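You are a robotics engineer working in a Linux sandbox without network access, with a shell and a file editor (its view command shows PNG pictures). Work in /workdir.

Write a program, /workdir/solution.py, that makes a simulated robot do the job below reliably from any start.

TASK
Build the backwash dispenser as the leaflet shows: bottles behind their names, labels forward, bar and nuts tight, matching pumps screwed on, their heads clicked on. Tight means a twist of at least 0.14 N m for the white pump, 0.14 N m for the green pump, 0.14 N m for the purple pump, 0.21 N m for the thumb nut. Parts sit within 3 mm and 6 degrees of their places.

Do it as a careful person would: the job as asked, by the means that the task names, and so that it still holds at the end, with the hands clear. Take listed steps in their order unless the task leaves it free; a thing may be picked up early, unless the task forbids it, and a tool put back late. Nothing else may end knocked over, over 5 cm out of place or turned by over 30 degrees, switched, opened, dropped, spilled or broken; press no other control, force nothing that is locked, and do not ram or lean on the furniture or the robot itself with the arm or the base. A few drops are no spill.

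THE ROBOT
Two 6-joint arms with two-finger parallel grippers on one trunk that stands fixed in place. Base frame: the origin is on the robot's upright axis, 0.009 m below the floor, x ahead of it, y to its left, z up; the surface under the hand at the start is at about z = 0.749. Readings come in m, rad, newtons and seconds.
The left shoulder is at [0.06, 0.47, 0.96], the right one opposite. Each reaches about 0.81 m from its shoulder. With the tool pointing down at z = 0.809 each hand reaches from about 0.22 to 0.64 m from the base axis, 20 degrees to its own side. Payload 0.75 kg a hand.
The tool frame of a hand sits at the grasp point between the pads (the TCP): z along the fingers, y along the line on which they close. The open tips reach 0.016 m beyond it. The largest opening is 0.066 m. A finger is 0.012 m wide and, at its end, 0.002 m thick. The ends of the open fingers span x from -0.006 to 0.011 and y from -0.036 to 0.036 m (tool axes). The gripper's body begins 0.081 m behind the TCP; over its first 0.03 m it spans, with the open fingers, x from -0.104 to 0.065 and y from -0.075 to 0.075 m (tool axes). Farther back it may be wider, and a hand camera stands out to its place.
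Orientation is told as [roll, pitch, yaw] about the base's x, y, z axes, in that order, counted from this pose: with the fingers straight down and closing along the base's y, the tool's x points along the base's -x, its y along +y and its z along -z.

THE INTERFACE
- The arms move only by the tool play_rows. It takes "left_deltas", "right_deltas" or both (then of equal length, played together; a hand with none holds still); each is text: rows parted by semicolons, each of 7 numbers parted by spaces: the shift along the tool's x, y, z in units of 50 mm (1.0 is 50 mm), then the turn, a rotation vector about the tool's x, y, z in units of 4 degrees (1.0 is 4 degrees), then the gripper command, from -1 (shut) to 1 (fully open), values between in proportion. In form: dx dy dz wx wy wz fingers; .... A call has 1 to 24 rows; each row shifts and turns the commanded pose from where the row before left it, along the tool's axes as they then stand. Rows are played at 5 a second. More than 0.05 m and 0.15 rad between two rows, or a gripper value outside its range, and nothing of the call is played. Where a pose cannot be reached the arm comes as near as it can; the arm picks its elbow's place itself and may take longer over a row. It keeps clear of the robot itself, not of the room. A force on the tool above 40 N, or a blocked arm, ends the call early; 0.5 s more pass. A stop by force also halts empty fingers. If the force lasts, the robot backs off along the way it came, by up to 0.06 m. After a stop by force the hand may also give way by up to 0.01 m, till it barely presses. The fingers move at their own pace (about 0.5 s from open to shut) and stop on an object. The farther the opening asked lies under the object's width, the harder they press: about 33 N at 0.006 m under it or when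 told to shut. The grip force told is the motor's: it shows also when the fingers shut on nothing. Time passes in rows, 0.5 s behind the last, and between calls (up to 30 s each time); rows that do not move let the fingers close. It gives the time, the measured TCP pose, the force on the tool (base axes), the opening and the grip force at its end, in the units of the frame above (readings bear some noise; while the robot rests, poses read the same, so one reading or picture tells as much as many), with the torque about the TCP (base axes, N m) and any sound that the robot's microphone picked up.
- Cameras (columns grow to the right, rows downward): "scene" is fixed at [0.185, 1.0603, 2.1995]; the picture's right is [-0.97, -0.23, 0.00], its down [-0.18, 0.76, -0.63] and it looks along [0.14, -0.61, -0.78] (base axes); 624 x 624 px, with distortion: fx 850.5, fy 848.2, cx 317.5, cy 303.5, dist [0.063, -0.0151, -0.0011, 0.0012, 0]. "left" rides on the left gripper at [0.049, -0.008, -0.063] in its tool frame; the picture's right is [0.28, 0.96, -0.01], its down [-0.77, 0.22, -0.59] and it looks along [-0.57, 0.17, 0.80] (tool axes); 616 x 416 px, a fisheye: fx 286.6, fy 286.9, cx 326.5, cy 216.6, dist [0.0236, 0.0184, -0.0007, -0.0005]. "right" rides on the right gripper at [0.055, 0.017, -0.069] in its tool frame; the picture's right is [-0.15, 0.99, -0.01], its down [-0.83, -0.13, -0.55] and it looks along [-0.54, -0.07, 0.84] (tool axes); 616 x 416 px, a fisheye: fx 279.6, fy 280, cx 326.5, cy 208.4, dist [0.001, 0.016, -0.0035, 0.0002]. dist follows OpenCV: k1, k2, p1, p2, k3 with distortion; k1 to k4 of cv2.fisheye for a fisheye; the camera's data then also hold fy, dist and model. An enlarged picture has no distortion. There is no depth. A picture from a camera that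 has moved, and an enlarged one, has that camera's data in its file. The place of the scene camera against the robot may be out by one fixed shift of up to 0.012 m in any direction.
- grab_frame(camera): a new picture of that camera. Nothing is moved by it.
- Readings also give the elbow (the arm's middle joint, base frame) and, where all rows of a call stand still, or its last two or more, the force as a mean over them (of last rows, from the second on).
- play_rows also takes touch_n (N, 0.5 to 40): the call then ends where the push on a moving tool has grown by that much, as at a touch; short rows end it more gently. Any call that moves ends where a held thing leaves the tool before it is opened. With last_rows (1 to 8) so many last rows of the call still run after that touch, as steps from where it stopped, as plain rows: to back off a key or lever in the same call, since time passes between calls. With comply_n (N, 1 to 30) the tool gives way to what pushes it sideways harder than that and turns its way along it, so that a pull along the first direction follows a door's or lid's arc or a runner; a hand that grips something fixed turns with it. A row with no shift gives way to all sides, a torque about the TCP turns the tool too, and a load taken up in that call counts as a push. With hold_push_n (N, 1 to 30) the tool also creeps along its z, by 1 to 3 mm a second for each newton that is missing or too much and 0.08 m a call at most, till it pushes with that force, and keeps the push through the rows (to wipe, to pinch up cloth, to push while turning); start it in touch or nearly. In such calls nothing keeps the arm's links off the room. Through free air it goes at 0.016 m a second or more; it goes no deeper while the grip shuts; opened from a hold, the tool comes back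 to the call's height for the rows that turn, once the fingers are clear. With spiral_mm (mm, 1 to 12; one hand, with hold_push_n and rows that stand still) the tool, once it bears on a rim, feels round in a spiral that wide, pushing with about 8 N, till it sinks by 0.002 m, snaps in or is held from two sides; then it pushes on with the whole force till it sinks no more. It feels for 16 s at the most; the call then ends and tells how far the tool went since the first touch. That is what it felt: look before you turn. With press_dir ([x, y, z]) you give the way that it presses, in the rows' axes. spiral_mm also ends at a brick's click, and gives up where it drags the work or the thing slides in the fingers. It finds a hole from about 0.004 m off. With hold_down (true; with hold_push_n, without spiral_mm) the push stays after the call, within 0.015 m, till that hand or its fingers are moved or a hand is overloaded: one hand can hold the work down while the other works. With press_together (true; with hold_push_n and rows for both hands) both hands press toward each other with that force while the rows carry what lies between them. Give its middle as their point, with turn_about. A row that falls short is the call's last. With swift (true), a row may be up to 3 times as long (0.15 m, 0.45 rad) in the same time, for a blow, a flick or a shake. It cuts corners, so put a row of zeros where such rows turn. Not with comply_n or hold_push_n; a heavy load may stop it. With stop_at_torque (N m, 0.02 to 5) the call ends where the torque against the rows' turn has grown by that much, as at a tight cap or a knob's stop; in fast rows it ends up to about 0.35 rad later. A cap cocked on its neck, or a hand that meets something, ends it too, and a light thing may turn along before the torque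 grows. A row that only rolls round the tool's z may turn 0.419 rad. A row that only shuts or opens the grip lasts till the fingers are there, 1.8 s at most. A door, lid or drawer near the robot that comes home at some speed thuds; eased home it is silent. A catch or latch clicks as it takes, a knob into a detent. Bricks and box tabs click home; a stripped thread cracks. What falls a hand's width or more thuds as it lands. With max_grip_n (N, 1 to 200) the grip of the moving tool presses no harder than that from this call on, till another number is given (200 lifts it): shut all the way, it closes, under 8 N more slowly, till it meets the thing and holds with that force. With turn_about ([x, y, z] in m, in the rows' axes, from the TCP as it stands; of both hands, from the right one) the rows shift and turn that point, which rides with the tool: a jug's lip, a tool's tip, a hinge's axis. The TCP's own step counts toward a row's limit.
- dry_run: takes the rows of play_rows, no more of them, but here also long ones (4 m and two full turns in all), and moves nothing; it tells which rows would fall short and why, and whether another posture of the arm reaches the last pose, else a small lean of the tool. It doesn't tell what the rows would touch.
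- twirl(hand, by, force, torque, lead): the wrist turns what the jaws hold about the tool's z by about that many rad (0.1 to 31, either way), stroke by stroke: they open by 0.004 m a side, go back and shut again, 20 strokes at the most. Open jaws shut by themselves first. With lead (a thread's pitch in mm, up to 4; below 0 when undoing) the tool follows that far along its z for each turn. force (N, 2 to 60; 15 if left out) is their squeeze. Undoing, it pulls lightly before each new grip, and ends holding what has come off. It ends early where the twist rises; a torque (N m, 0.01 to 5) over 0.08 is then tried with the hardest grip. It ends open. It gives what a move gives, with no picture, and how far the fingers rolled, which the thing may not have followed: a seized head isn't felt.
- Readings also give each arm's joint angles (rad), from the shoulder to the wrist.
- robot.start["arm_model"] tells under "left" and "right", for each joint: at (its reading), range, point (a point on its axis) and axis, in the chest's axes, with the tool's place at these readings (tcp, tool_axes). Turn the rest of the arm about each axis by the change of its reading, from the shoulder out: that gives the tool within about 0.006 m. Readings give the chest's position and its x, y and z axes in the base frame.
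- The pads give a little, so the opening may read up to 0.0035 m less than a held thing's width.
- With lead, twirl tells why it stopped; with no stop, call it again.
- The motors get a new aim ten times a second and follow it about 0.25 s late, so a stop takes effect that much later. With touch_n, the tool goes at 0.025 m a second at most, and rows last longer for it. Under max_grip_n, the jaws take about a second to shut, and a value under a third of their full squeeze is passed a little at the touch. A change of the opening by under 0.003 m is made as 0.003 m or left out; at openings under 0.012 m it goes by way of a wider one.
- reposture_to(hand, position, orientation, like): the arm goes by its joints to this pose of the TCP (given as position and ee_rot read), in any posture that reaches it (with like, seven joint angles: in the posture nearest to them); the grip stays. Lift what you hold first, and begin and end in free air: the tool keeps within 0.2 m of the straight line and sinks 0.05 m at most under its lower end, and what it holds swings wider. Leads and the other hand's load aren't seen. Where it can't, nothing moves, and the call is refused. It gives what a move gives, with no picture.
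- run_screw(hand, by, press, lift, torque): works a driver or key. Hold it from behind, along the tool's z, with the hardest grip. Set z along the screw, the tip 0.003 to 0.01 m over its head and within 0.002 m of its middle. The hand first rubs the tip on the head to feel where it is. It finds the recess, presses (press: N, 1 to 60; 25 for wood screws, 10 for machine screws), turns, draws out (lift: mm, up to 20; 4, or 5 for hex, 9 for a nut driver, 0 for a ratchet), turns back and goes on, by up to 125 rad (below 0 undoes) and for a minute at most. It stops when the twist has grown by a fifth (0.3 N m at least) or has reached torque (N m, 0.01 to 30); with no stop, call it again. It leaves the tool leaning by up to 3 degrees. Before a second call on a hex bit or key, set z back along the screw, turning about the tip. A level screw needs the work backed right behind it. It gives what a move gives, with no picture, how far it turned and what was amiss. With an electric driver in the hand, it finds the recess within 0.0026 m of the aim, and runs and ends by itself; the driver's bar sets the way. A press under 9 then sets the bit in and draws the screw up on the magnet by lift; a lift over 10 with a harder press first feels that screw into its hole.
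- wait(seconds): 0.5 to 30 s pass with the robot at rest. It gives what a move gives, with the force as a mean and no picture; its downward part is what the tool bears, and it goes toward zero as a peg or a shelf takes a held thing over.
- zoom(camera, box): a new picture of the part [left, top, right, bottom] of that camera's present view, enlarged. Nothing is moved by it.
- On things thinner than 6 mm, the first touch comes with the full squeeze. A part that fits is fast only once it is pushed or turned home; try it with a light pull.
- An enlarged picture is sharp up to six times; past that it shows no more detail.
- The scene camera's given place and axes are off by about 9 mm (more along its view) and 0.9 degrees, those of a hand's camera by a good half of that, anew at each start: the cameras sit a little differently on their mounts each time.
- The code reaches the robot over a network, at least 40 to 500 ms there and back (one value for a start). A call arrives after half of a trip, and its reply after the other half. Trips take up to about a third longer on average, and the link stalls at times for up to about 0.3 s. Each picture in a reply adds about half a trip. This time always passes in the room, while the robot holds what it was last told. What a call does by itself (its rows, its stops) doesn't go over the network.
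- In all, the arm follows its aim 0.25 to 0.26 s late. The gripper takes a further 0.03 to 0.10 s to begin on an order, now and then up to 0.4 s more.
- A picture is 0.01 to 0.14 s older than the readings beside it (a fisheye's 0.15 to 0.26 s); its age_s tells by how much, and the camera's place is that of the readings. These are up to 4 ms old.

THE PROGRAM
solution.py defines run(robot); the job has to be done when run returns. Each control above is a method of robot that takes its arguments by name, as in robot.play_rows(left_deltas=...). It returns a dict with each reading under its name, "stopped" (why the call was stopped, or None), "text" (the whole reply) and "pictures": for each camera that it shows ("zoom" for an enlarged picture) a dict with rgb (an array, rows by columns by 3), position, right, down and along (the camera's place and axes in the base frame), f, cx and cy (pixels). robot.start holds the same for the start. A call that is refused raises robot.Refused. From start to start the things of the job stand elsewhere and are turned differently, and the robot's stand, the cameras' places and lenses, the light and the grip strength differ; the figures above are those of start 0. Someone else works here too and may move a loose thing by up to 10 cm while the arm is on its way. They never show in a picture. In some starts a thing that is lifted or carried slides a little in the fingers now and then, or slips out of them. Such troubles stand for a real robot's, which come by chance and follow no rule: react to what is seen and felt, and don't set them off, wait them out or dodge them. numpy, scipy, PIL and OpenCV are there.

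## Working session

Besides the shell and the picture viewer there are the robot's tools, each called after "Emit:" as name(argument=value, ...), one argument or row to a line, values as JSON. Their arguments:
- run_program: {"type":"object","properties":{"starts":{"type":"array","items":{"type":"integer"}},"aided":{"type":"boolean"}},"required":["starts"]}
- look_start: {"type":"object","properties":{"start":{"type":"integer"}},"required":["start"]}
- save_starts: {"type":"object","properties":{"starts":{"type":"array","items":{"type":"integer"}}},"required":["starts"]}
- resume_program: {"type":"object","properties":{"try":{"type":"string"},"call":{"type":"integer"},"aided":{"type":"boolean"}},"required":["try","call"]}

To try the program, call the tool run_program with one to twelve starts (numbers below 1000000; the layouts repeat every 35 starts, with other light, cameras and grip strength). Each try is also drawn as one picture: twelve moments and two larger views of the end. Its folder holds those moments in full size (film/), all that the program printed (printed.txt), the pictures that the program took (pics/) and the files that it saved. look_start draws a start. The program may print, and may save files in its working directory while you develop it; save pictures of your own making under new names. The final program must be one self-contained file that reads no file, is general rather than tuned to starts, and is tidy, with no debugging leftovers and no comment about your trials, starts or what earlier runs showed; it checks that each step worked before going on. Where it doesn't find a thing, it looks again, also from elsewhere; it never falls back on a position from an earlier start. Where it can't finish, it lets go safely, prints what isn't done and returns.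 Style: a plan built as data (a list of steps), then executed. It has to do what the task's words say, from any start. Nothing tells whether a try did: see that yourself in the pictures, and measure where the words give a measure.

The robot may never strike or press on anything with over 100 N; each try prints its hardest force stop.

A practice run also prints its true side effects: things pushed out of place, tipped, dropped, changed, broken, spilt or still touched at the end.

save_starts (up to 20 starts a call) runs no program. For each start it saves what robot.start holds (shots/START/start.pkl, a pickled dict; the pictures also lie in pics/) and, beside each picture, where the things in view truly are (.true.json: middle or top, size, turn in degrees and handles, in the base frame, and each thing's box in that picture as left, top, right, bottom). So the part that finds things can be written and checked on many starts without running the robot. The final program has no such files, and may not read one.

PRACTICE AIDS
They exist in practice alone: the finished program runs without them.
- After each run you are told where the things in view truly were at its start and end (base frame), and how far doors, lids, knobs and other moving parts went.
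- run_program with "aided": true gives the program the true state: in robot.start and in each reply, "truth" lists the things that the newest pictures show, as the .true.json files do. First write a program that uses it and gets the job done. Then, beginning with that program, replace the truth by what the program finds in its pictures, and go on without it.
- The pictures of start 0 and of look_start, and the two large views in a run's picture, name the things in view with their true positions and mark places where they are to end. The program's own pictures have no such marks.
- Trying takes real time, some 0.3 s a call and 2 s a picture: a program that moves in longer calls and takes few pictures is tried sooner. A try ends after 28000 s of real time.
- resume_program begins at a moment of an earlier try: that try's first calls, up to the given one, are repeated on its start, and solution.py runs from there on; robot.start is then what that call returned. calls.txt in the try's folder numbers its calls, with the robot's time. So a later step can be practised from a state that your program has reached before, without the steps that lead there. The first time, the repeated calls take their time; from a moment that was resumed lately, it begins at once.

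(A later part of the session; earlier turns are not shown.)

```bash
cd /workdir && wc -l src/* dev/* && cat src/a_base.py src/b_arm.py
```

```text
   168 src/a_base.py
   362 src/b_arm.py
   141 src/c_calib.py
   180 src/d_model.py
   165 src/e_fit.py
   219 src/f_bench.py
   254 src/g_plan.py
   148 src/h_rig.py
   241 src/i_moves.py
   118 src/j_job.py
    77 dev/common.py
    17 dev/e1.py
    11 dev/e2.py
   142 dev/log.py
    16 dev/ring.py
    24 dev/survey.py
  2283 total
"""Build the backwash dispenser: bottles, locking bar, thumb nuts, pumps and pump heads."""
import itertools
from collections import namedtuple
from functools import cached_property

import cv2
import numpy as np
import scipy.sparse as sparse
from scipy import fft, ndimage
from scipy.sparse.csgraph import connected_components
from scipy.spatial.transform import Rotation

cv2.setNumThreads(1)

HANDS = ("left", "right")
SIDE = {"left": 1.0, "right": -1.0}
JOINTS = [0, 1, 3, 4, 5, 6]  # the six real joints among the seven readings
UP = np.array([0.0, 0.0, 1.0])
DOWN = np.diag([-1.0, 1.0, -1.0])  # tool axes with the fingers straight down
STAR = np.vstack([np.eye(3), -np.eye(3)])
FULL_OPENING = 0.066
WRIST = 0.2  # from the grasp point back to the middle of the wrist


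class Failed(Exception):
    """A step did not work, and there is nothing more to try."""


class Setback(Failed):
    """Something went wrong that a fresh look and another try may put right."""


# ---------------------------------------------------------------- geometry

def rot(vector):
    return cv2.Rodrigues(np.array(vector, float))[0]


def rotvec(matrix):
    return Rotation.from_matrix(matrix).as_rotvec()


def rot_z(angle):
    c, s = np.cos(angle), np.sin(angle)
    return np.array([[c, -s, 0.0], [s, c, 0.0], [0.0, 0.0, 1.0]])


def frame(position=(0, 0, 0), axes=None):
    pose = np.eye(4)
    pose[:3, 3] = position
    if axes is not None:
        pose[:3, :3] = axes
    return pose


def inverse(pose):
    return frame(-pose[:3, :3].T @ pose[:3, 3], pose[:3, :3].T)


def apply(pose, points):
    return np.asarray(points) @ pose[:3, :3].T + pose[:3, 3]


def shifted(pose, shift):
    return frame(pose[:3, 3] + shift, pose[:3, :3])


def nudged(pose, twist):
    """The pose shifted and turned about its own origin, in the outer axes."""
    return frame(pose[:3, 3] + twist[:3], rot(twist[3:]) @ pose[:3, :3])


def gap(pose, goal):
    """The twist that nudges pose onto goal."""
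    return np.concatenate([goal[:3, 3] - pose[:3, 3], rotvec(goal[:3, :3] @ pose[:3, :3].T)])


def norm(v):
    return np.linalg.norm(v, axis=-1)


def unit(v):
    v = np.asarray(v, float)
    return v / np.maximum(norm(v), 1e-12)[..., None]


def angle_between(a, b):
    return np.arccos(np.clip(np.sum(a * b, -1), -1, 1))


def wrap(angle, period=2 * np.pi):
    return (angle + period / 2) % period - period / 2


def bearing(v):
    return np.arctan2(v[1], v[0])


def heading(angle):
    return np.array([np.cos(angle), np.sin(angle), 0.0])


def yaw_of(pose):
    return bearing(pose[:, 0])


def tilt_of(pose):
    return np.arccos(np.clip(pose[2, 2], -1, 1))


def skew(v):
    s = np.zeros(v.shape[:-1] + (3, 3))
    s[..., 0, 1], s[..., 0, 2], s[..., 1, 2] = -v[..., 2], v[..., 1], -v[..., 0]
    return s - np.swapaxes(s, -1, -2)


def orthonormal(matrix):
    u, _, vt = np.linalg.svd(matrix)
    return u @ vt


def camera_pose(picture):
    axes = np.array([picture["right"], picture["down"], picture["along"]], float).T
    return frame(picture["position"], orthonormal(axes))


class Chain:
    """Kinematics of one arm, from the robot's own arm model."""

    def __init__(self, start, hand):
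        model = start["arm_model"][hand]
        chest = np.array([0.0, 0.0, round(start["chest position"][2], 3)])
        self.at = np.array(model["at"])[JOINTS]
        self.points = np.array(model["point"])[JOINTS] + chest
        self.axes = unit(np.array(model["axis"])[JOINTS])
        self.low, self.high = np.array(model["range"])[JOINTS].T
        self.tool = frame(model["tcp"] + chest, orthonormal(np.array(model["tool_axes"]).T))
        self.shoulder = self.points[1]

    def links(self, q):
        """The tool's pose, and a point on and the direction of each joint's axis."""
        turn, shift = np.eye(3), np.zeros(3)
        points, axes = np.empty((6, 3)), np.empty((6, 3))
        for j, (point, axis) in enumerate(zip(self.points, self.axes)):
            points[j], axes[j] = turn @ point + shift, turn @ axis
            turn = turn @ rot(axis * (q[j] - self.at[j]))
            shift = points[j] - turn @ point
        return frame(shift, turn) @ self.tool, points, axes

    def pose(self, q):
        return self.links(q)[0]

    def jacobian(self, q):
        tool, points, axes = self.links(q)
        return tool, np.vstack([np.cross(axes, tool[:3, 3] - points).T, axes.T])

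    def solve(self, goal, q):
        """The joint angles near q that reach goal, or None."""
        q = np.array(q, float)
        for _ in range(30):
            tool, jacobian = self.jacobian(q)
            error = gap(tool, goal)
            if np.abs(error).max() < 2e-6:
                return q
            step = np.linalg.solve(jacobian.T @ jacobian + 1e-6 * np.eye(6), jacobian.T @ error)
            q += step * min(1.0, 0.6 / np.abs(step).max())
            q[2] = max(q[2], 0.1)
        return None


# ---------------------------------------------------------------- the arms

class Arm:
    """One arm. Poses are true ones: the readings corrected by the calibrated errors."""

    # joint zeros (6), camera shift (3) and turn (3), foot shift (3) and lean (2)
    ERROR_SPREAD = np.array([0.03, 0.015, 0.015, 0.06, 0.06, 0.06] + [0.005] * 3 + [0.006] * 3
                            + [0.004] * 3 + [0.008] * 2)
    LEAST_ELBOW = 0.22
    JOINT_MARGIN = 0.07

    def __init__(self, robot, hand):
        self.robot, self.hand = robot, hand
        self.chain = Chain(robot.start, hand)
        self.shoulder = self.chain.shoulder
        self.errors = np.zeros(len(self.ERROR_SPREAD))
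        self.fingers = 1.0
        self.lead = np.zeros(6)
        self.held, self.hold = None, None  # the thing in the fingers, and its pose in the tool's frame
        self.read(robot.start)
        self.camera = Camera(robot, hand, self)
        self.told_mount = inverse(self.chain.pose(self.q)) @ self.camera.told
        self.rest = tool_pose([0.17, SIDE[hand] * 0.72, 1.06], SIDE[hand] * 1.1)  # out to the side, in nobody's way

    def read(self, reply):
        hand = self.hand
        q = np.array(reply[hand + "_joint angles"])[JOINTS]
        told = frame(reply[hand + "_position"], Rotation.from_euler("xyz", reply[hand + "_ee_rot"]).as_matrix() @ DOWN)
        tool, jacobian = self.chain.jacobian(q)
        weight = np.array([5.0] * 3 + [1.0] * 3)
        a = jacobian * weight[:, None]
        self.q = q + np.linalg.solve(a.T @ a + np.eye(6), a.T @ (gap(tool, told) * weight))
        self.reply = reply
        self.width = reply[hand + "_gripper_width"]
        self.force = np.array(reply.get(hand + "_mean force", reply[hand + "_contact_force"]))
        return reply

    def foot(self):
        """How the whole arm stands off its nominal place."""
        origin = frame(self.chain.points[0])
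        return nudged(origin, np.append(self.errors[12:], 0.0)) @ inverse(origin)

    def pose_at(self, q):
        return self.foot() @ self.chain.pose(q + self.errors[:6])

    @property
    def pose(self):
        return self.pose_at(self.q)

    @property
    def mount(self):
        return nudged(self.told_mount, self.errors[6:12])

    @property
    def stick(self):
        """How far each joint's aim has to lead before the joint follows."""
        return np.array([0.003, 0.007 + 0.028 * self.distance(self.chain.pose(self.q)[:3, 3]), 0.008, 0.0015, 0.0015, 0.001])

    def distance(self, point):
        return norm(np.asarray(point)[..., :2] - self.shoulder[:2])

    def outward(self, point):
        return bearing(np.asarray(point)[:2] - self.shoulder[:2])

    def strain(self, poses):
        """How ill each of many tool poses suits the arm: 0 at ease, 1 nearly stretched, infinite out of reach."""
        wrist = poses[..., :3, 3] - WRIST * poses[..., :3, 2] - self.shoulder
        stretch, out = norm(wrist), unit(wrist * [1, 1, 0])
        slope = (np.arcsin(wrist[..., 2] / stretch) - np.arccos(np.minimum(stretch / 0.606, 1)))[..., None]
        forearm = out * np.cos(slope) + UP * np.sin(slope)
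        hinge = unit(np.cross(forearm, poses[..., :3, 2]))
        twist, pitch = angle_between(hinge, np.cross(UP, out)), angle_between(forearm, poses[..., :3, 2])
        roll = angle_between(hinge, poses[..., :3, 1])
        reached = (stretch > 0.22) & (stretch < 0.584) & (pitch > 0.2) & (pitch < 2.0) & (twist < 1.5) & (roll < 2.7)
        strain = (np.maximum(stretch - 0.5, 0) / 0.07) ** 2 + 0.02 * roll ** 2 + 0.2 * twist ** 2 / pitch
        return np.where(reached, strain + 2 * np.maximum(0.6 - pitch, 0), np.inf)

    def solve(self, goal, near=None):
        """Joint readings that put the tool at goal, well inside the arm's limits, or None."""
        wrist = goal[:3, 3] - WRIST * goal[:3, 2]
        if not 0.17 < norm(wrist - self.shoulder) < 0.61:
            return None
        if near is None:
            swing = self.outward(wrist)
            roll = wrap(swing - bearing(goal[:, 1]) + np.pi / 2)
            near = np.array([-SIDE[self.hand] * swing, 0.5, 1.1, 0.0, 1.4, -SIDE[self.hand] * roll])
        q = self.chain.solve(inverse(self.foot()) @ goal, near + self.errors[:6])
        if q is None:
            return None
        q = q - self.errors[:6]
        q[5] = wrap(q[5])
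        inside = np.all(q > self.chain.low + self.JOINT_MARGIN) and np.all(q < self.chain.high - self.JOINT_MARGIN)
        return q if inside and q[2] > self.LEAST_ELBOW and q[4] > 0.08 else None

    def drawn_in(self, pose, stretch=0.58):
        """The pose, shifted toward the shoulder as far as it takes to keep the wrist within stretch of it."""
        wrist = pose[:3, 3] - WRIST * pose[:3, 2] - self.shoulder
        excess = norm(wrist[:2]) - np.sqrt(max(stretch ** 2 - wrist[2] ** 2, 0.04))
        return shifted(pose, -max(excess, 0) * unit(wrist * [1, 1, 0]))

    def row(self, step):
        values = np.concatenate([step[:3, 3] / 0.05, np.degrees(rotvec(step[:3, :3])) / 4, [self.fingers]])
        return " ".join("%.5f" % v for v in values)

    def play(self, steps, **options):
        """Play steps given in the tool's frame. True if all of them ran."""
        for first in range(0, len(steps), 24):
            rows = ";".join(self.row(step) for step in steps[first:first + 24])
            reply = self.read(self.robot.play_rows(**{self.hand + "_deltas": rows}, **options))
            if self.held and reply["stopped"]:
                self.read(self.robot.wait(seconds=1))
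            if self.held and self.width < 0.012:
                thing, self.held = self.held, None
                raise Setback(f"the {thing} slipped out of the fingers")
            if reply["stopped"] or "out of reach" in reply["text"]:
                return False
        return True

    def follow(self, poses, rest=0, **options):
        steps = []
        for a, b in zip(poses, poses[1:]):
            twist = gap(a, b)
            count = int(max(norm(twist[:3]) / 0.049, norm(twist[3:]) / 0.148)) + 1
            between = [nudged(a, twist * k / count) for k in range(count + 1)]
            steps += [inverse(c) @ d for c, d in zip(between, between[1:])]
        return self.play(steps + [np.eye(4)] * rest, **options)

    def command(self, turns, **options):
        """Turn the joints' aims through the given offsets, and keep track of how far they lead the joints."""
        before = self.q
        done = self.follow([self.chain.pose(self.q + self.lead + turn) for turn in [0, *turns]], **options)
        self.lead = done * self.lead_after(turns[-1], self.q - before)
        return done

    def lead_after(self, asked, moved):
        """A joint that has moved is at the limit of its friction, whatever the sums say."""
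        lead, limit = self.lead + asked - moved, 0.8 * self.stick * np.sign(moved)
        sure = np.clip(np.abs(moved) / 0.002 - 0.3, 0, 1) * (asked * moved > 0)
        return np.clip(lead + sure * (limit - lead), -self.stick, self.stick)

    def swing(self, route, pace=0.04):
        """Go through a list of joint postures, with a soft start and end."""
        route = np.array([self.q] + list(route))
        fine = np.vstack([np.linspace(a, b, 16, endpoint=False) for a, b in zip(route, route[1:])] + [route[-1:]])
        poses = [self.pose_at(q) for q in fine]
        twists = np.array([gap(a, b) for a, b in zip(poses, poses[1:])])
        rows = np.append(0, np.cumsum(np.maximum(norm(twists[:, :3]) / pace, norm(twists[:, 3:]) / 0.135) + 1e-9))
        speed = np.array([0.3, 0.7] + [1.0] * max(0, int(np.ceil(rows[-1] - 2.3))) + [0.75, 0.4, 0.15])
        marks = np.cumsum(speed) * rows[-1] / speed.sum()
        turns = np.array([np.interp(marks, rows, fine[:, j]) for j in range(6)]).T - self.q
        lead, stick = self.lead, 0.6 * self.stick
        for turn, change in zip(turns, np.diff(turns, axis=0, prepend=0)):
            lead = np.clip(lead + 2 * change, -stick, stick)
            turn += lead - self.lead
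        return self.command(turns, rest=1)

    def step(self, goal, pace=0.008):
        """One short move to goal through free air. Each joint's friction is taken up first."""
        target = self.chain.solve(inverse(self.foot()) @ goal, self.q + self.errors[:6])
        if target is None:
            return False
        turn = target - self.errors[:6] - self.q
        take_up = np.sign(turn) * np.maximum(0.85 * self.stick - np.sign(turn) * self.lead, 0)
        twist = gap(self.pose, goal)
        count = int(max(norm(twist[:3]) / pace, norm(twist[3:]) / 0.1)) + 1
        return self.command([take_up + turn * k / count for k in range(count + 1)])

    def glide(self, goal):
        """A straight move to goal, in steps that each make up for the errors of the last."""
        start = self.pose
        twist = gap(start, goal)
        count = int(norm(twist[:3]) / 0.03) + 1
        for k in range(count):
            if not any(self.step(nudged(start, twist * (k + 1) / count)) for _ in range(2)):
                raise Setback("the hand can't go on")

    def nudge(self, key, shift):
        """A fine shift of the key point, which is given in the tool's frame.

        Rows that don't turn the tool are followed best, so this finds the one that, after friction, gives the shift.
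        """
        tool, jacobian = self.chain.jacobian(self.q)
        by_joints = jacobian[:3] - skew(tool[:3, :3] @ key) @ jacobian[3:]
        by_shift = np.linalg.inv(self.chain.jacobian(self.q + self.lead)[1])[:, :3]
        asked, stick = np.zeros(3), 0.8 * self.stick
        for _ in range(40):
            lead = self.lead + by_shift @ asked
            free = lead - np.clip(lead, np.minimum(-stick, self.lead), np.maximum(stick, self.lead))
            asked += 0.5 * (shift - by_joints @ free) - 0.02 * asked
        return self.slide(asked)

    def lower(self, key, target, mouth, play):
        """Bring the key point down on target, and give the height above it at which it arrives or is held up.

        From the height mouth down, the way is narrow: there the key point has to be within play of the plumb line.
        """
        unmet, waits = 0.0, 0
        off = target - apply(self.pose, key)
        for _ in range(70):
            over = -off[2] - mouth
            if off[2] > -0.0005 or self.force[2] > 10 or unmet > (0.012 if over > 0.005 else 0.006):
                break
            drop = np.clip(0.35 * over, 0.0015, 0.008) if over > -0.003 else min(0.003, 0.0005 - off[2])
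            if 0 < over < 0.004 and norm(off[:2]) > play and waits < 6:
                drop, waits = 0.0002, waits + 1
            self.nudge(key, np.append(0.8 * off[:2], -drop))
            before, off = off, target - apply(self.pose, key)
            sunk = off[2] - before[2]
            unmet = max(unmet + drop - 2 * sunk, 0.0)
        return -off[2]

    def slide(self, shift, pace=0.003, **options):
        """Shift the command without turning it."""
        before = self.q
        tool, jacobian = self.chain.jacobian(self.q + self.lead)
        count = int(norm(shift) / pace) + 1
        done = self.play([frame(shift @ tool[:3, :3] / count)] * count, **options)
        self.lead = done * self.lead_after(np.linalg.inv(jacobian)[:, :3] @ shift, self.q - before)
        return done

    def set_opening(self, width):
        self.fingers = float(np.clip(2 * width / FULL_OPENING - 1, -1, 1))
        self.play([np.eye(4)] * 3)
        return self.width


def tool_pose(position, yaw, lean=0.0):
    """Fingers down at position, the camera facing along yaw, the fingers leaning that way by lean."""
    return frame(position, rot_z(yaw) @ rot([0, -lean, 0]) @ DOWN)


# ---------------------------------------------------------------- the cameras

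# the corners of one finger in the tool's frame, y counted from its pad
FINGER = np.array([[-3, 0, 16.5], [9, 0, 16.5], [-3, 3, 16.5], [9, 3, 16.5], [-3, 0, 4], [9, 0, 4],
                   [-31, 6, -62], [31, 6, -50], [-31, 27, -80], [31, 24, -50], [-31, 8, -80]]) / 1000


def sample(image, pixels):
    pixels = np.asarray(pixels, np.float32)
    flat = np.clip(pixels.reshape(len(pixels), -1, 2), -10, 2000)
    values = cv2.remap(image, flat, None, cv2.INTER_LINEAR, borderMode=cv2.BORDER_REPLICATE)
    return values.reshape(pixels.shape[:-1] + image.shape[2:])


class View:
    """An undistorted picture and the pose of its camera. A hand's view also knows of the fingers and their load."""

    def __init__(self, rgb, f, centre, pose, arm=None):
        self.rgb, self.f, self.centre, self.pose = rgb, f, centre, pose
        self.tool, self.carried = None, []
        if arm:
            self.tool, self.opening = pose @ inverse(arm.mount), arm.width
            self.carried = [Thing(arm.held.kind, self.tool @ arm.hold, arm.held.size)] if arm.held else []

    @property
    def eye(self):
        return self.pose[:3, 3]

    def project(self, points):
        p = (np.asarray(points) - self.eye) @ self.pose[:3, :3]
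        return p[..., :2] / np.maximum(p[..., 2:], 0.005) * self.f + self.centre

    def rays(self, pixels):
        xy = (np.asarray(pixels) - self.centre) / self.f
        return unit(np.concatenate([xy, np.ones(xy.shape[:-1] + (1,))], -1) @ self.pose[:3, :3].T)

    def on_level(self, pixels, z):
        rays = self.rays(pixels)
        return self.eye + rays * ((z - self.eye[2]) / np.minimum(rays[..., 2:], -0.02))

    @cached_property
    def log(self):
        return np.log(cv2.GaussianBlur(self.rgb.astype(np.float32), (0, 0), 0.8) + 20)

    @cached_property
    def free(self):
        """1 where the picture shows the room, 0 on the camera's own fingers and at the border."""
        free = np.pad(np.ones(np.array(self.rgb.shape[:2]) - 8, np.uint8), 4)
        for side in (-1, 1) if self.tool is not None else ():
            corners = (FINGER + [0, self.opening / 2, 0]) * [1, side, 1]
            cv2.fillConvexPoly(free, cv2.convexHull(self.project(apply(self.tool, corners)).astype(np.int32)), 0)
        return free

    def sees(self, points, things=()):
        seen = (sample(self.free, self.project(points)) > 0) & ((points - self.eye) @ self.pose[:3, 2] > 0.02)
        for thing in [*things, *self.carried]:
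            if seen.any():
                seen[seen] = ~thing.hides(points[seen], self.eye)
        return seen


class Photo(View):
    """A view that a camera has just given. Its pose can be worked out anew as the calibration improves."""

    def __init__(self, camera, picture):
        super().__init__(np.ascontiguousarray(picture["rgb"], np.uint8), picture["f"],
                         np.array([picture["cx"], picture["cy"]]) - 0.5, camera.pose, camera.arm)
        self.camera, self.told, self.q = camera, camera_pose(picture), camera.arm and camera.arm.q
        self.place()

    def place(self):
        arm = self.camera.arm
        if arm:
            self.tool = arm.pose_at(self.q)
            mount = inverse(arm.chain.pose(self.q)) @ self.told
            mount = nudged(arm.told_mount, 0.5 * gap(arm.told_mount, mount))
            self.pose = self.tool @ nudged(mount, arm.errors[6:12])
        else:
            self.pose = nudged(self.told, self.camera.errors)


class Camera:
    ERROR_SPREAD = np.array([0.015] * 3 + [0.015] * 3)

    def __init__(self, robot, name, arm=None):
        self.robot, self.name, self.arm = robot, name, arm
        picture = robot.start["pictures"][name]
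        self.size = np.array(picture["rgb"].shape[1::-1])
        self.focal = np.array([picture["f"], picture.get("fy", picture["f"])])
        self.centre = np.array([picture["cx"], picture["cy"]])
        self.bend = np.array(picture.get("dist", [0.0, 0.0]))[:2]
        self.fisheye = picture.get("model") == "fisheye"
        self.told = camera_pose(picture)
        self.errors = np.zeros(6)

    @property
    def pose(self):
        return self.arm.pose @ self.arm.mount if self.arm else nudged(self.told, self.errors)

    def pixels(self, points):
        """Where points lie in the camera's plain, distorted picture."""
        p = apply(inverse(self.pose), points)
        radius = np.arctan2(norm(p[:, :2]), p[:, 2])
        radius = np.minimum(radius, 1.3) if self.fisheye else np.tan(np.minimum(radius, 0.9))
        radius = radius * (1 + self.bend[0] * radius ** 2 + self.bend[1] * radius ** 4)
        return unit(p[:, :2]) * radius[:, None] * self.focal + self.centre

    def zoom(self, middle, half):
        half = np.clip(half, 40, self.size.min() / 2 - 1)
        limit = np.minimum(self.size / 2, 235) if self.fisheye else self.size / 2
        middle = np.clip(middle, self.size / 2 - limit + half, self.size / 2 + limit - half)
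        box = [int(round(v)) for v in (*(middle - half), *(middle + half))]
        return Photo(self, self.robot.zoom(camera=self.name, box=box)["pictures"]["zoom"])

    def preview(self, tool):
        """A blank view, to tell what would show with the hand at that pose."""
        return View(np.zeros((160, 160, 3), np.uint8), 100, np.array([80, 80]), tool @ self.arm.mount, self.arm)

    def wide(self):
        return self.zoom(self.size / 2, 190 if self.fisheye else 1000)

    def look(self, points):
        """An enlarged picture that takes in the points."""
        pixels = np.clip(self.pixels(points), 0, self.size)
        low, high = pixels.min(0), pixels.max(0)
        return self.zoom((low + high) / 2, (high - low).max() / 2)

    def look_at(self, thing, margin):
        return self.look((thing.outer(thing.shape.points[::3])[:, None] + margin * STAR).reshape(-1, 3))
```

```bash
cd /workdir && cat src/d_model.py src/e_fit.py
```

```text
# ---------------------------------------------------------------- shapes

class Shape:
    """The edges and solids of a thing at its nominal size, in its own frame. Built from millimetres."""

    def __init__(self):
        self.points, self.tangents, self.radii = np.zeros((0, 3)), np.zeros((0, 3)), np.zeros(0)
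        self.boxes, self.rods = [], []

    def add(self, points, tangents, radius=0.0):
        self.points = np.vstack([self.points, points / 1000])
        self.tangents = np.vstack([self.tangents, np.broadcast_to(unit(tangents), points.shape)])
        self.radii = np.append(self.radii, np.full(len(points), radius / 1000))
        return self

    def line(self, a, b, count, radius=0.0):
        a, b = np.array(a, float), np.array(b, float)
        return self.add(a + (b - a) * (np.arange(count)[:, None] + 0.7) / (count + 0.4), b - a, radius)

    def rectangle(self, x, half_x, half_y, z, spacing, corner=0.0):
        for side in (-1, 1):
            self.line([x - half_x + corner, side * half_y, z], [x + half_x - corner, side * half_y, z],
                      round(2 * half_x / spacing))
            self.line([x + side * half_x, corner - half_y, z], [x + side * half_x, half_y - corner, z],
                      round(2 * half_y / spacing))
        return self

    def circle(self, x, radius, z, count):
        around = np.array([heading(a) for a in np.arange(count) * 2 * np.pi / count])
        return self.add(around * radius + [x, 0, z], np.cross(UP, around))

    def box(self, low, high):
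        self.boxes.append((np.array(low) / 1000, np.array(high) / 1000))
        return self

    def rod(self, x, radius, bottom, top, count=0):
        """An upright cylinder, with count points on each side of its outline."""
        self.rods.append(np.array([x, radius, bottom, top]) / 1000)
        return self.line([x, 0, bottom], [x, 0, top], count, radius).line([x, 0, bottom], [x, 0, top], count, -radius)

    def edges(self, eye):
        """The edge points. Those of round surfaces lie on the outline that is seen from eye."""
        across = np.cross(self.tangents, eye - self.points)
        sine = np.minimum(np.abs(self.radii) / np.maximum(norm(across), 1e-6), 1)[:, None]
        across = unit(across)
        return self.points + np.abs(self.radii[:, None]) * sine * np.cross(across, self.tangents) \
            + self.radii[:, None] * np.sqrt(1 - sine ** 2) * across

    def hides(self, points, eye, grow):
        """Which points have one of the solids, grown by grow, between them and eye."""
        way = eye - points
        way[np.abs(way) < 1e-9] = 1e-9
        hidden = np.zeros(len(points), bool)
        for low, high in self.boxes:
            a, b = (low - grow - points) / way, (high + grow - points) / way
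            hidden |= np.maximum(np.minimum(a, b).max(1), 0) < np.minimum(np.maximum(a, b).min(1), 1)
        flat = np.sum(way[:, :2] ** 2, 1)
        for x, radius, bottom, top in self.rods:
            off = points[:, :2] - [x, 0]
            nearest = -np.sum(off * way[:, :2], 1) / flat
            half = np.sqrt(np.maximum(nearest ** 2 - (np.sum(off ** 2, 1) - (radius + grow) ** 2) / flat, 0))
            a, b = (bottom - grow - points[:, 2]) / way[:, 2], (top + grow - points[:, 2]) / way[:, 2]
            hidden |= np.maximum(np.maximum(nearest - half, np.minimum(a, b)), 0) \
                < np.minimum(np.minimum(nearest + half, np.maximum(a, b)), 1)
        return hidden

    def distance(self, points):
        """How far each point is from the nearest solid, counted up to 0.1 m."""
        corners = np.reshape(self.boxes + [([x - r, -r, low], [x + r, r, high]) for x, r, low, high in self.rods], (-1, 3))
        near = np.all((points > corners.min(0) - 0.1) & (points < corners.max(0) + 0.1), -1)
        distances, points = np.full(near.shape, 0.1), points[near]
        outside = [np.maximum(low - points, points - high) for low, high in self.boxes]
        outside += [np.stack([norm(points[:, :2] - [x, 0]) - radius, bottom - points[:, 2], points[:, 2] - top], 1)
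                    for x, radius, bottom, top in self.rods]
        distances[near] = np.min([norm(np.maximum(d, 0)) for d in outside], axis=0, initial=0.1)
        return distances


PITCH, POST, BAR_SEAT, STUD_TOP = 75.0, 138.0, 103.0, 121.0  # on the base, in millimetres


def base_shape():
    shape = Shape().rectangle(0, 111.6, 35.9, 31.9, 7).box([-111.6, -35.9, 0], [111.6, 35.9, 31.9])
    shape.rectangle(0, 154.5, 41.8, 11.4, 14).box([-155, -42, 0], [155, 42, 11.4])
    for slot in (-1, 0, 1):
        shape.rectangle(slot * PITCH, 26.9, 26.9, 31.9, 7)
    for x in (-POST, POST):
        shape.rod(x, 7, 11.4, BAR_SEAT, 10).circle(x, 7, BAR_SEAT, 10)
        shape.rod(x, 2.95, BAR_SEAT, STUD_TOP - 1.6, 5).circle(x, 2, STUD_TOP, 8)
    return shape


def bottle_shape():
    shape = Shape().box([-26.2, -21.8, 4], [26.2, 21.8, 85]).box([-21.8, -26.2, 4], [21.8, 26.2, 85])
    shape.box([-21.8, -21.8, 0], [21.8, 21.8, 89.4]).rod(0, 11.7, 98, 118, 5).rod(0, 10.6, 89, 98)
    for x, y, radius in itertools.product((-21.8, 21.8), (-21.8, 21.8), (-4, 4)):
        shape.line([x, y, 4], [x, y, 85], 10, radius)
        shape.line([x, y, 4], [-y, x, 4], 10, radius).line([x, y, 85], [-y, x, 85], 10, radius)
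    return shape.circle(0, 9.3, 118, 24).circle(0, 10.6, 118, 16)


def bar_shape():
    shape = Shape().rectangle(0, 152, 21, 6, 8).box([-152, -21, 0], [152, 21, 6])
    for slot in (-1, 0, 1):
        shape.circle(slot * PITCH, 13.5, 6, 24)
    return shape.circle(-POST, 3.5, 6, 8).circle(POST, 3.5, 6, 8)


def nut_shape():
    shape = Shape().rod(0, 7, 0, 3.8).rod(0, 13.5, 3.8, 12.9, 3).circle(0, 13.4, 3.8, 24).circle(0, 13.4, 12.9, 24)
    return shape.circle(0, 12.96, 13.7, 32).circle(0, 3.3, 13.7, 20)


def pump_shape():
    shape = Shape().rod(0, 2, -85, 0, 8).rod(0, 16.2, 0, 16, 5).circle(0, 16, 0.2, 24).circle(0, 15.7, 17.2, 30)
    shape.rod(0, 6.5, 17.2, 25.2, 3).circle(0, 6.5, 17.2, 8).circle(0, 6.5, 25.2, 12)
    return shape.rod(0, 3.35, 25.2, 32.9, 4).circle(0, 3.35, 25.2, 10).circle(0, 3.35, 32.9, 8).circle(0, 2.6, 34.2, 12)


def head_shape():
    shape = Shape().rod(0, 12.6, 16, 20).circle(0, 12.58, 20, 30).rod(0, 10.8, 0, 16, 4).circle(0, 10.8, 0, 20)
    for side in (-1, 1):
        shape.line([0, -14, 16.8], [0, -32, 16.5], 8, 2.9 * side)
    return shape.box([-2.3, -34, 14], [2.3, -10, 18.6])


def stud_shape():
    return Shape().rod(0, 2.98, 0, 10.4, 9).circle(0, 2.98, 10.4, 12).circle(0, 2, 12, 16)


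# The shape; the turn after which its edges look the same (0: round); in millimetres, the height of its foot
# over the table where it waits, and over the foot of the thing that it is mounted on.
Kind = namedtuple("Kind", "shape period waits_at sits_at")
KINDS = {
    "base": Kind(base_shape(), np.pi, 0, None),
    "stud": Kind(stud_shape(), 0, None, 109),
    "bottle": Kind(bottle_shape(), np.pi / 2, 0, 12),
    "bar": Kind(bar_shape(), np.pi, 12, BAR_SEAT),
    "pump": Kind(pump_shape(), 0, 100, 105),
    "head": Kind(head_shape(), 2 * np.pi, 0, 25.3),
    "nut": Kind(nut_shape(), 0, 0, 0),
}


class Thing:
    """A thing's frame has its origin at the foot and z up; the front is toward -y."""

    def __init__(self, kind, pose=None, size=1.0, shape=None, colour=None):
        self.kind, self.pose, self.size, self.colour = kind, pose, size, colour
        self.shape = shape or KINDS[kind].shape
        self.host, self.along, self.mounted = None, 0.0, False  # what it goes on, where along that, whether it is on

    def __str__(self):
        return f"{self.colour} {self.kind}" if self.colour else self.kind

    @property
    def place(self):
        return self.pose[:3, 3]

    @property
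    def seat(self):
        return self.host.at(self.along, 0, KINDS[self.kind].sits_at)

    def at(self, x, y, z):
        """The frame at a place on the thing, given in millimetres of its nominal size."""
        return self.pose @ frame(np.array([x, y, z]) * self.size / 1000)

    def outer(self, points):
        return apply(self.pose, np.asarray(points) * self.size)

    def inner(self, points):
        return apply(inverse(self.pose), points) / self.size

    def hides(self, points, eye):
        return self.shape.hides(self.inner(points), self.inner(eye), -0.0006)

    def distance(self, points):
        return self.shape.distance(self.inner(points)) * self.size


# ---------------------------------------------------------------- fitting shapes to pictures

FAINT = 0.02  # the step in log brightness per pixel that counts as half an edge
DRAWS = np.random.default_rng(0).standard_normal((1500, 7))
DRAWS[0] = 0


def outline(thing, view, others):
    """The thing's visible edge points: pixels, normals, and how its shift, turn and size move them across the edge."""
    local = thing.shape.edges(thing.inner(view.eye))
    points = thing.outer(local)
    seen = view.sees(points, [thing, *others])
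    points = points[seen]
    pixels = view.project(points)
    along = unit(view.project(thing.outer(local + 1e-4 * thing.shape.tangents)[seen]) - pixels)
    normals = along[:, ::-1] * [1, -1]
    depth = (points - view.eye) @ view.pose[:3, 2]
    slope = np.c_[normals * view.f, -np.sum(normals * (pixels - view.centre), 1)] @ view.pose[:3, :3].T / depth[:, None]
    lever = points - thing.place
    return pixels, normals, np.c_[slope, np.cross(lever, slope), np.sum(lever * slope, 1)]


def edge_profiles(view, pixels, normals, reach):
    """The strength of edges that run square to each normal, at whole pixels from -reach to reach."""
    offsets = np.arange(-reach - 1, reach + 2)
    grid = pixels[:, None, None] + normals[:, None, None] * offsets[:, None, None] \
        + (normals[:, ::-1] * [1, -1])[:, None, None] * np.array([-1, 1])[:, None]
    values = sample(view.log, grid)
    middle = values[:, :, 0] + values[:, :, 1]
    across, along = norm(middle[:, 2:] - middle[:, :-2]) / 4, norm(values[:, 1:-1, 0] - values[:, 1:-1, 1]) / 2
    return np.maximum(across - along, 0)


def nearest_edges(view, pixels, normals, reach):
    """How far along each normal the likeliest edge lies, and how clear it is (0 to 1)."""
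    strength = edge_profiles(view, pixels, normals, reach + 1)
    before, middle, after = strength[:, :-2], strength[:, 1:-1], strength[:, 2:]
    offsets = np.arange(-reach, reach + 1)
    merit = np.sqrt(middle) * ((middle >= before) & (middle > after)) * np.exp(-(offsets / (reach + 1)) ** 2)
    at = np.arange(len(pixels)), merit.argmax(1)
    fine = 0.5 * (after[at] - before[at]) / np.maximum(2 * middle[at] - before[at] - after[at], 1e-6)
    clear = middle[at] ** 2 / (middle[at] ** 2 + FAINT ** 2) * (merit[at] > 0)
    return offsets[at[1]] + np.clip(fine, -0.5, 0.5), clear


def leeway(across, height, yaw=0.0, tilt=0.0, size=0.0):
    return np.diag([across, across, height, tilt, tilt, yaw, size])


def fit(thing, views, spread, others=()):
    """Move the thing, within about spread, to where its edges lie on those in the views.

    Gives the share of its visible edges that the views bear out.
    """
    pose, size = thing.pose, thing.size
    others = [other for other in others if other is not thing and norm(other.place - pose[:3, 3]) < 0.3]

    def outlines(amounts):
        change = spread @ amounts
        thing.pose, thing.size = nudged(pose, change[:6]), size * (1 + change[6])
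        found = [(view, *outline(thing, view, others)) for view in views]
        return [entry for entry in found if len(entry[1]) >= 12]

    amounts = np.zeros(7)
    found = outlines(amounts)
    views = [entry[0] for entry in found]
    if not views:
        return 0.0
    every = sum(len(entry[1]) for entry in found) // 300 + 1
    effect = np.vstack([entry[3][::every] for entry in found]) @ spread
    doubt = np.median(norm(effect))
    reach = int(np.clip(4 * doubt, 6, 80))
    profiles = np.vstack([edge_profiles(v, pixels[::every], normals[::every], reach) for v, pixels, normals, _ in found])
    profiles = profiles / (profiles + 2 * FAINT)
    votes = np.concatenate([np.full(len(entry[1][::every]), sum(norm(v.eye - entry[0].eye) < 0.001 for v in views) ** -0.7)
                            for entry in found])
    votes = votes / votes.sum()
    trials, scatter = 1.3 * DRAWS, np.eye(7)
    for _ in range(6):
        merit = ndimage.gaussian_filter1d(profiles, max(0.25 * np.median(norm(effect @ scatter)), 0.5), axis=1)
        columns = np.clip(trials @ effect.T + reach + 0.5, 0, 2 * reach).astype(int)
        best = trials[np.argsort(0.001 * np.sum(trials ** 2, 1) - merit[np.arange(len(merit)), columns] @ votes)[:20]]
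        scatter = 0.6 * np.linalg.cholesky(np.cov(best.T) + 1e-4 * np.eye(7))
        trials = np.repeat(best, len(DRAWS) // 20, axis=0) + DRAWS @ scatter.T
    amounts = best[0]
    support = 0.0
    for width in (0.0012, 0.0008, 0.0006, 0.0005, 0.0005):
        normal, pull, borne, expected = np.eye(7), -amounts, 0.0, 1e-9
        for view, pixels, normals, effect in outlines(amounts):
            detail = np.median(norm(effect[:, :3]))
            offset, clear = nearest_edges(view, pixels, normals, 2 + int(width * detail))
            noise = 0.5 + 0.25 * width * detail
            weight = clear / (1 + (offset / noise) ** 2) / (1.5 * noise) ** 2
            effect = effect @ spread
            normal, pull = normal + effect.T * weight @ effect, pull + effect.T @ (weight * offset)
            borne += detail * np.sum(clear * np.exp(-(offset / (2 * noise)) ** 2))
            expected += detail * len(clear)
        amounts, support = amounts + np.linalg.solve(normal, pull), borne / expected
    outlines(amounts)
    return support


class Overhead:
    """The edges of several views, laid over one another on level planes. They agree where an edge has that height."""

    CELL = 0.002
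    CORNER = np.array([0.1, -0.72])
    CELLS = (384, 720)

    def __init__(self, views):
        self.views, self.spectra = views, {}
        self.places = self.CORNER + self.CELL * np.stack(np.indices(self.CELLS), -1)

    def flat(self, view, z):
        """The view's picture on the plane at height z, and how much it counts in each cell."""
        to_camera = view.pose[:3, :3].T @ np.c_[[0, self.CELL, 0], [self.CELL, 0, 0], [*self.CORNER, z] - view.eye]
        warp = np.array([[view.f, 0, view.centre[0]], [0, view.f, view.centre[1]], [0, 0, 1]]) @ to_camera
        image, free = (cv2.warpPerspective(image, warp, self.CELLS[::-1], flags=cv2.WARP_INVERSE_MAP | cv2.INTER_LINEAR,
                                           borderMode=cv2.BORDER_REPLICATE) for image in (view.log, view.free))
        way = np.insert(self.places[4::8, 4::8], 2, z, axis=-1) - view.eye
        detail = np.clip(0.001 * view.f * -way[..., 2] / norm(way) ** 2, 0, 1) * (way @ view.pose[:3, 2] > 0.02)
        return image, free * cv2.resize(np.float32(detail ** 2), self.CELLS[::-1])

    def edges(self, z):
        """For each cell a complex number: its size is the edge's clearness, its angle twice the edge's direction."""
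        total, weights = np.zeros(self.CELLS, np.complex64), 0.3
        for view in self.views:
            image, weight = self.flat(view, z)
            gx, gy = (cv2.Sobel(image, -1, *order, scale=1 / 8) for order in ((0, 1), (1, 0)))
            xx, yy, xy = (cv2.transform(product, np.ones((1, 3))) for product in (gx * gx, gy * gy, gx * gy))
            share = weight / (xx + yy + (2 * FAINT) ** 2)
            total.real += (yy - xx) * share
            total.imag -= 2 * xy * share
            weights = weights + weight
        return total / weights

    def candidates(self, kind, foot, size, count):
        """The likeliest upright poses of a kind of thing whose foot is at that height."""
        shape, period = KINDS[kind].shape, KINDS[kind].period
        points = shape.edges(10 * UP)
        on_top = (np.abs(shape.tangents[:, 2]) < 0.1) & (points[:, 2] > 0.005) & ~shape.hides(points, 10 * UP, -0.001)
        heights, counts = np.unique(shape.points[on_top, 2], return_counts=True)
        heights = heights[counts > 0.4 * counts.max()]
        for height in heights:
            z = round(foot + height * size, 3)
            if z not in self.spectra:
                self.spectra[z] = fft.fft2(self.edges(z))
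        radius = norm(shape.points[np.isin(shape.points[:, 2], heights), :2]).max()
        best, best_yaw = np.zeros(self.CELLS, np.float32), np.zeros(self.CELLS)
        for yaw in np.arange(0, period + 1e-6, 0.005 / radius):
            spectrum = 0
            for height in heights:
                level = on_top & (shape.points[:, 2] == height)
                cells = np.round(points[level] @ rot_z(yaw).T * size / self.CELL).astype(int)
                stencil = np.zeros(self.CELLS, np.complex64)
                np.add.at(stencil, tuple(cells.T[:2]), (shape.tangents[level] @ rot_z(yaw).T @ [1, 1j, 0]) ** 2)
                spectrum = spectrum + self.spectra[round(foot + height * size, 3)] * fft.fft2(stencil).conj()
            score = fft.ifft2(spectrum).real
            best_yaw[score > best] = yaw
            best = np.maximum(best, score)
        peaks = sorted(zip(*np.nonzero((best == ndimage.maximum_filter(best, 13)) & (best > 0.2 * best.max()))),
                       key=lambda cell: -best[cell])
        return [frame([*self.places[cell], foot], rot_z(best_yaw[cell])) for cell in peaks[:count]]
```

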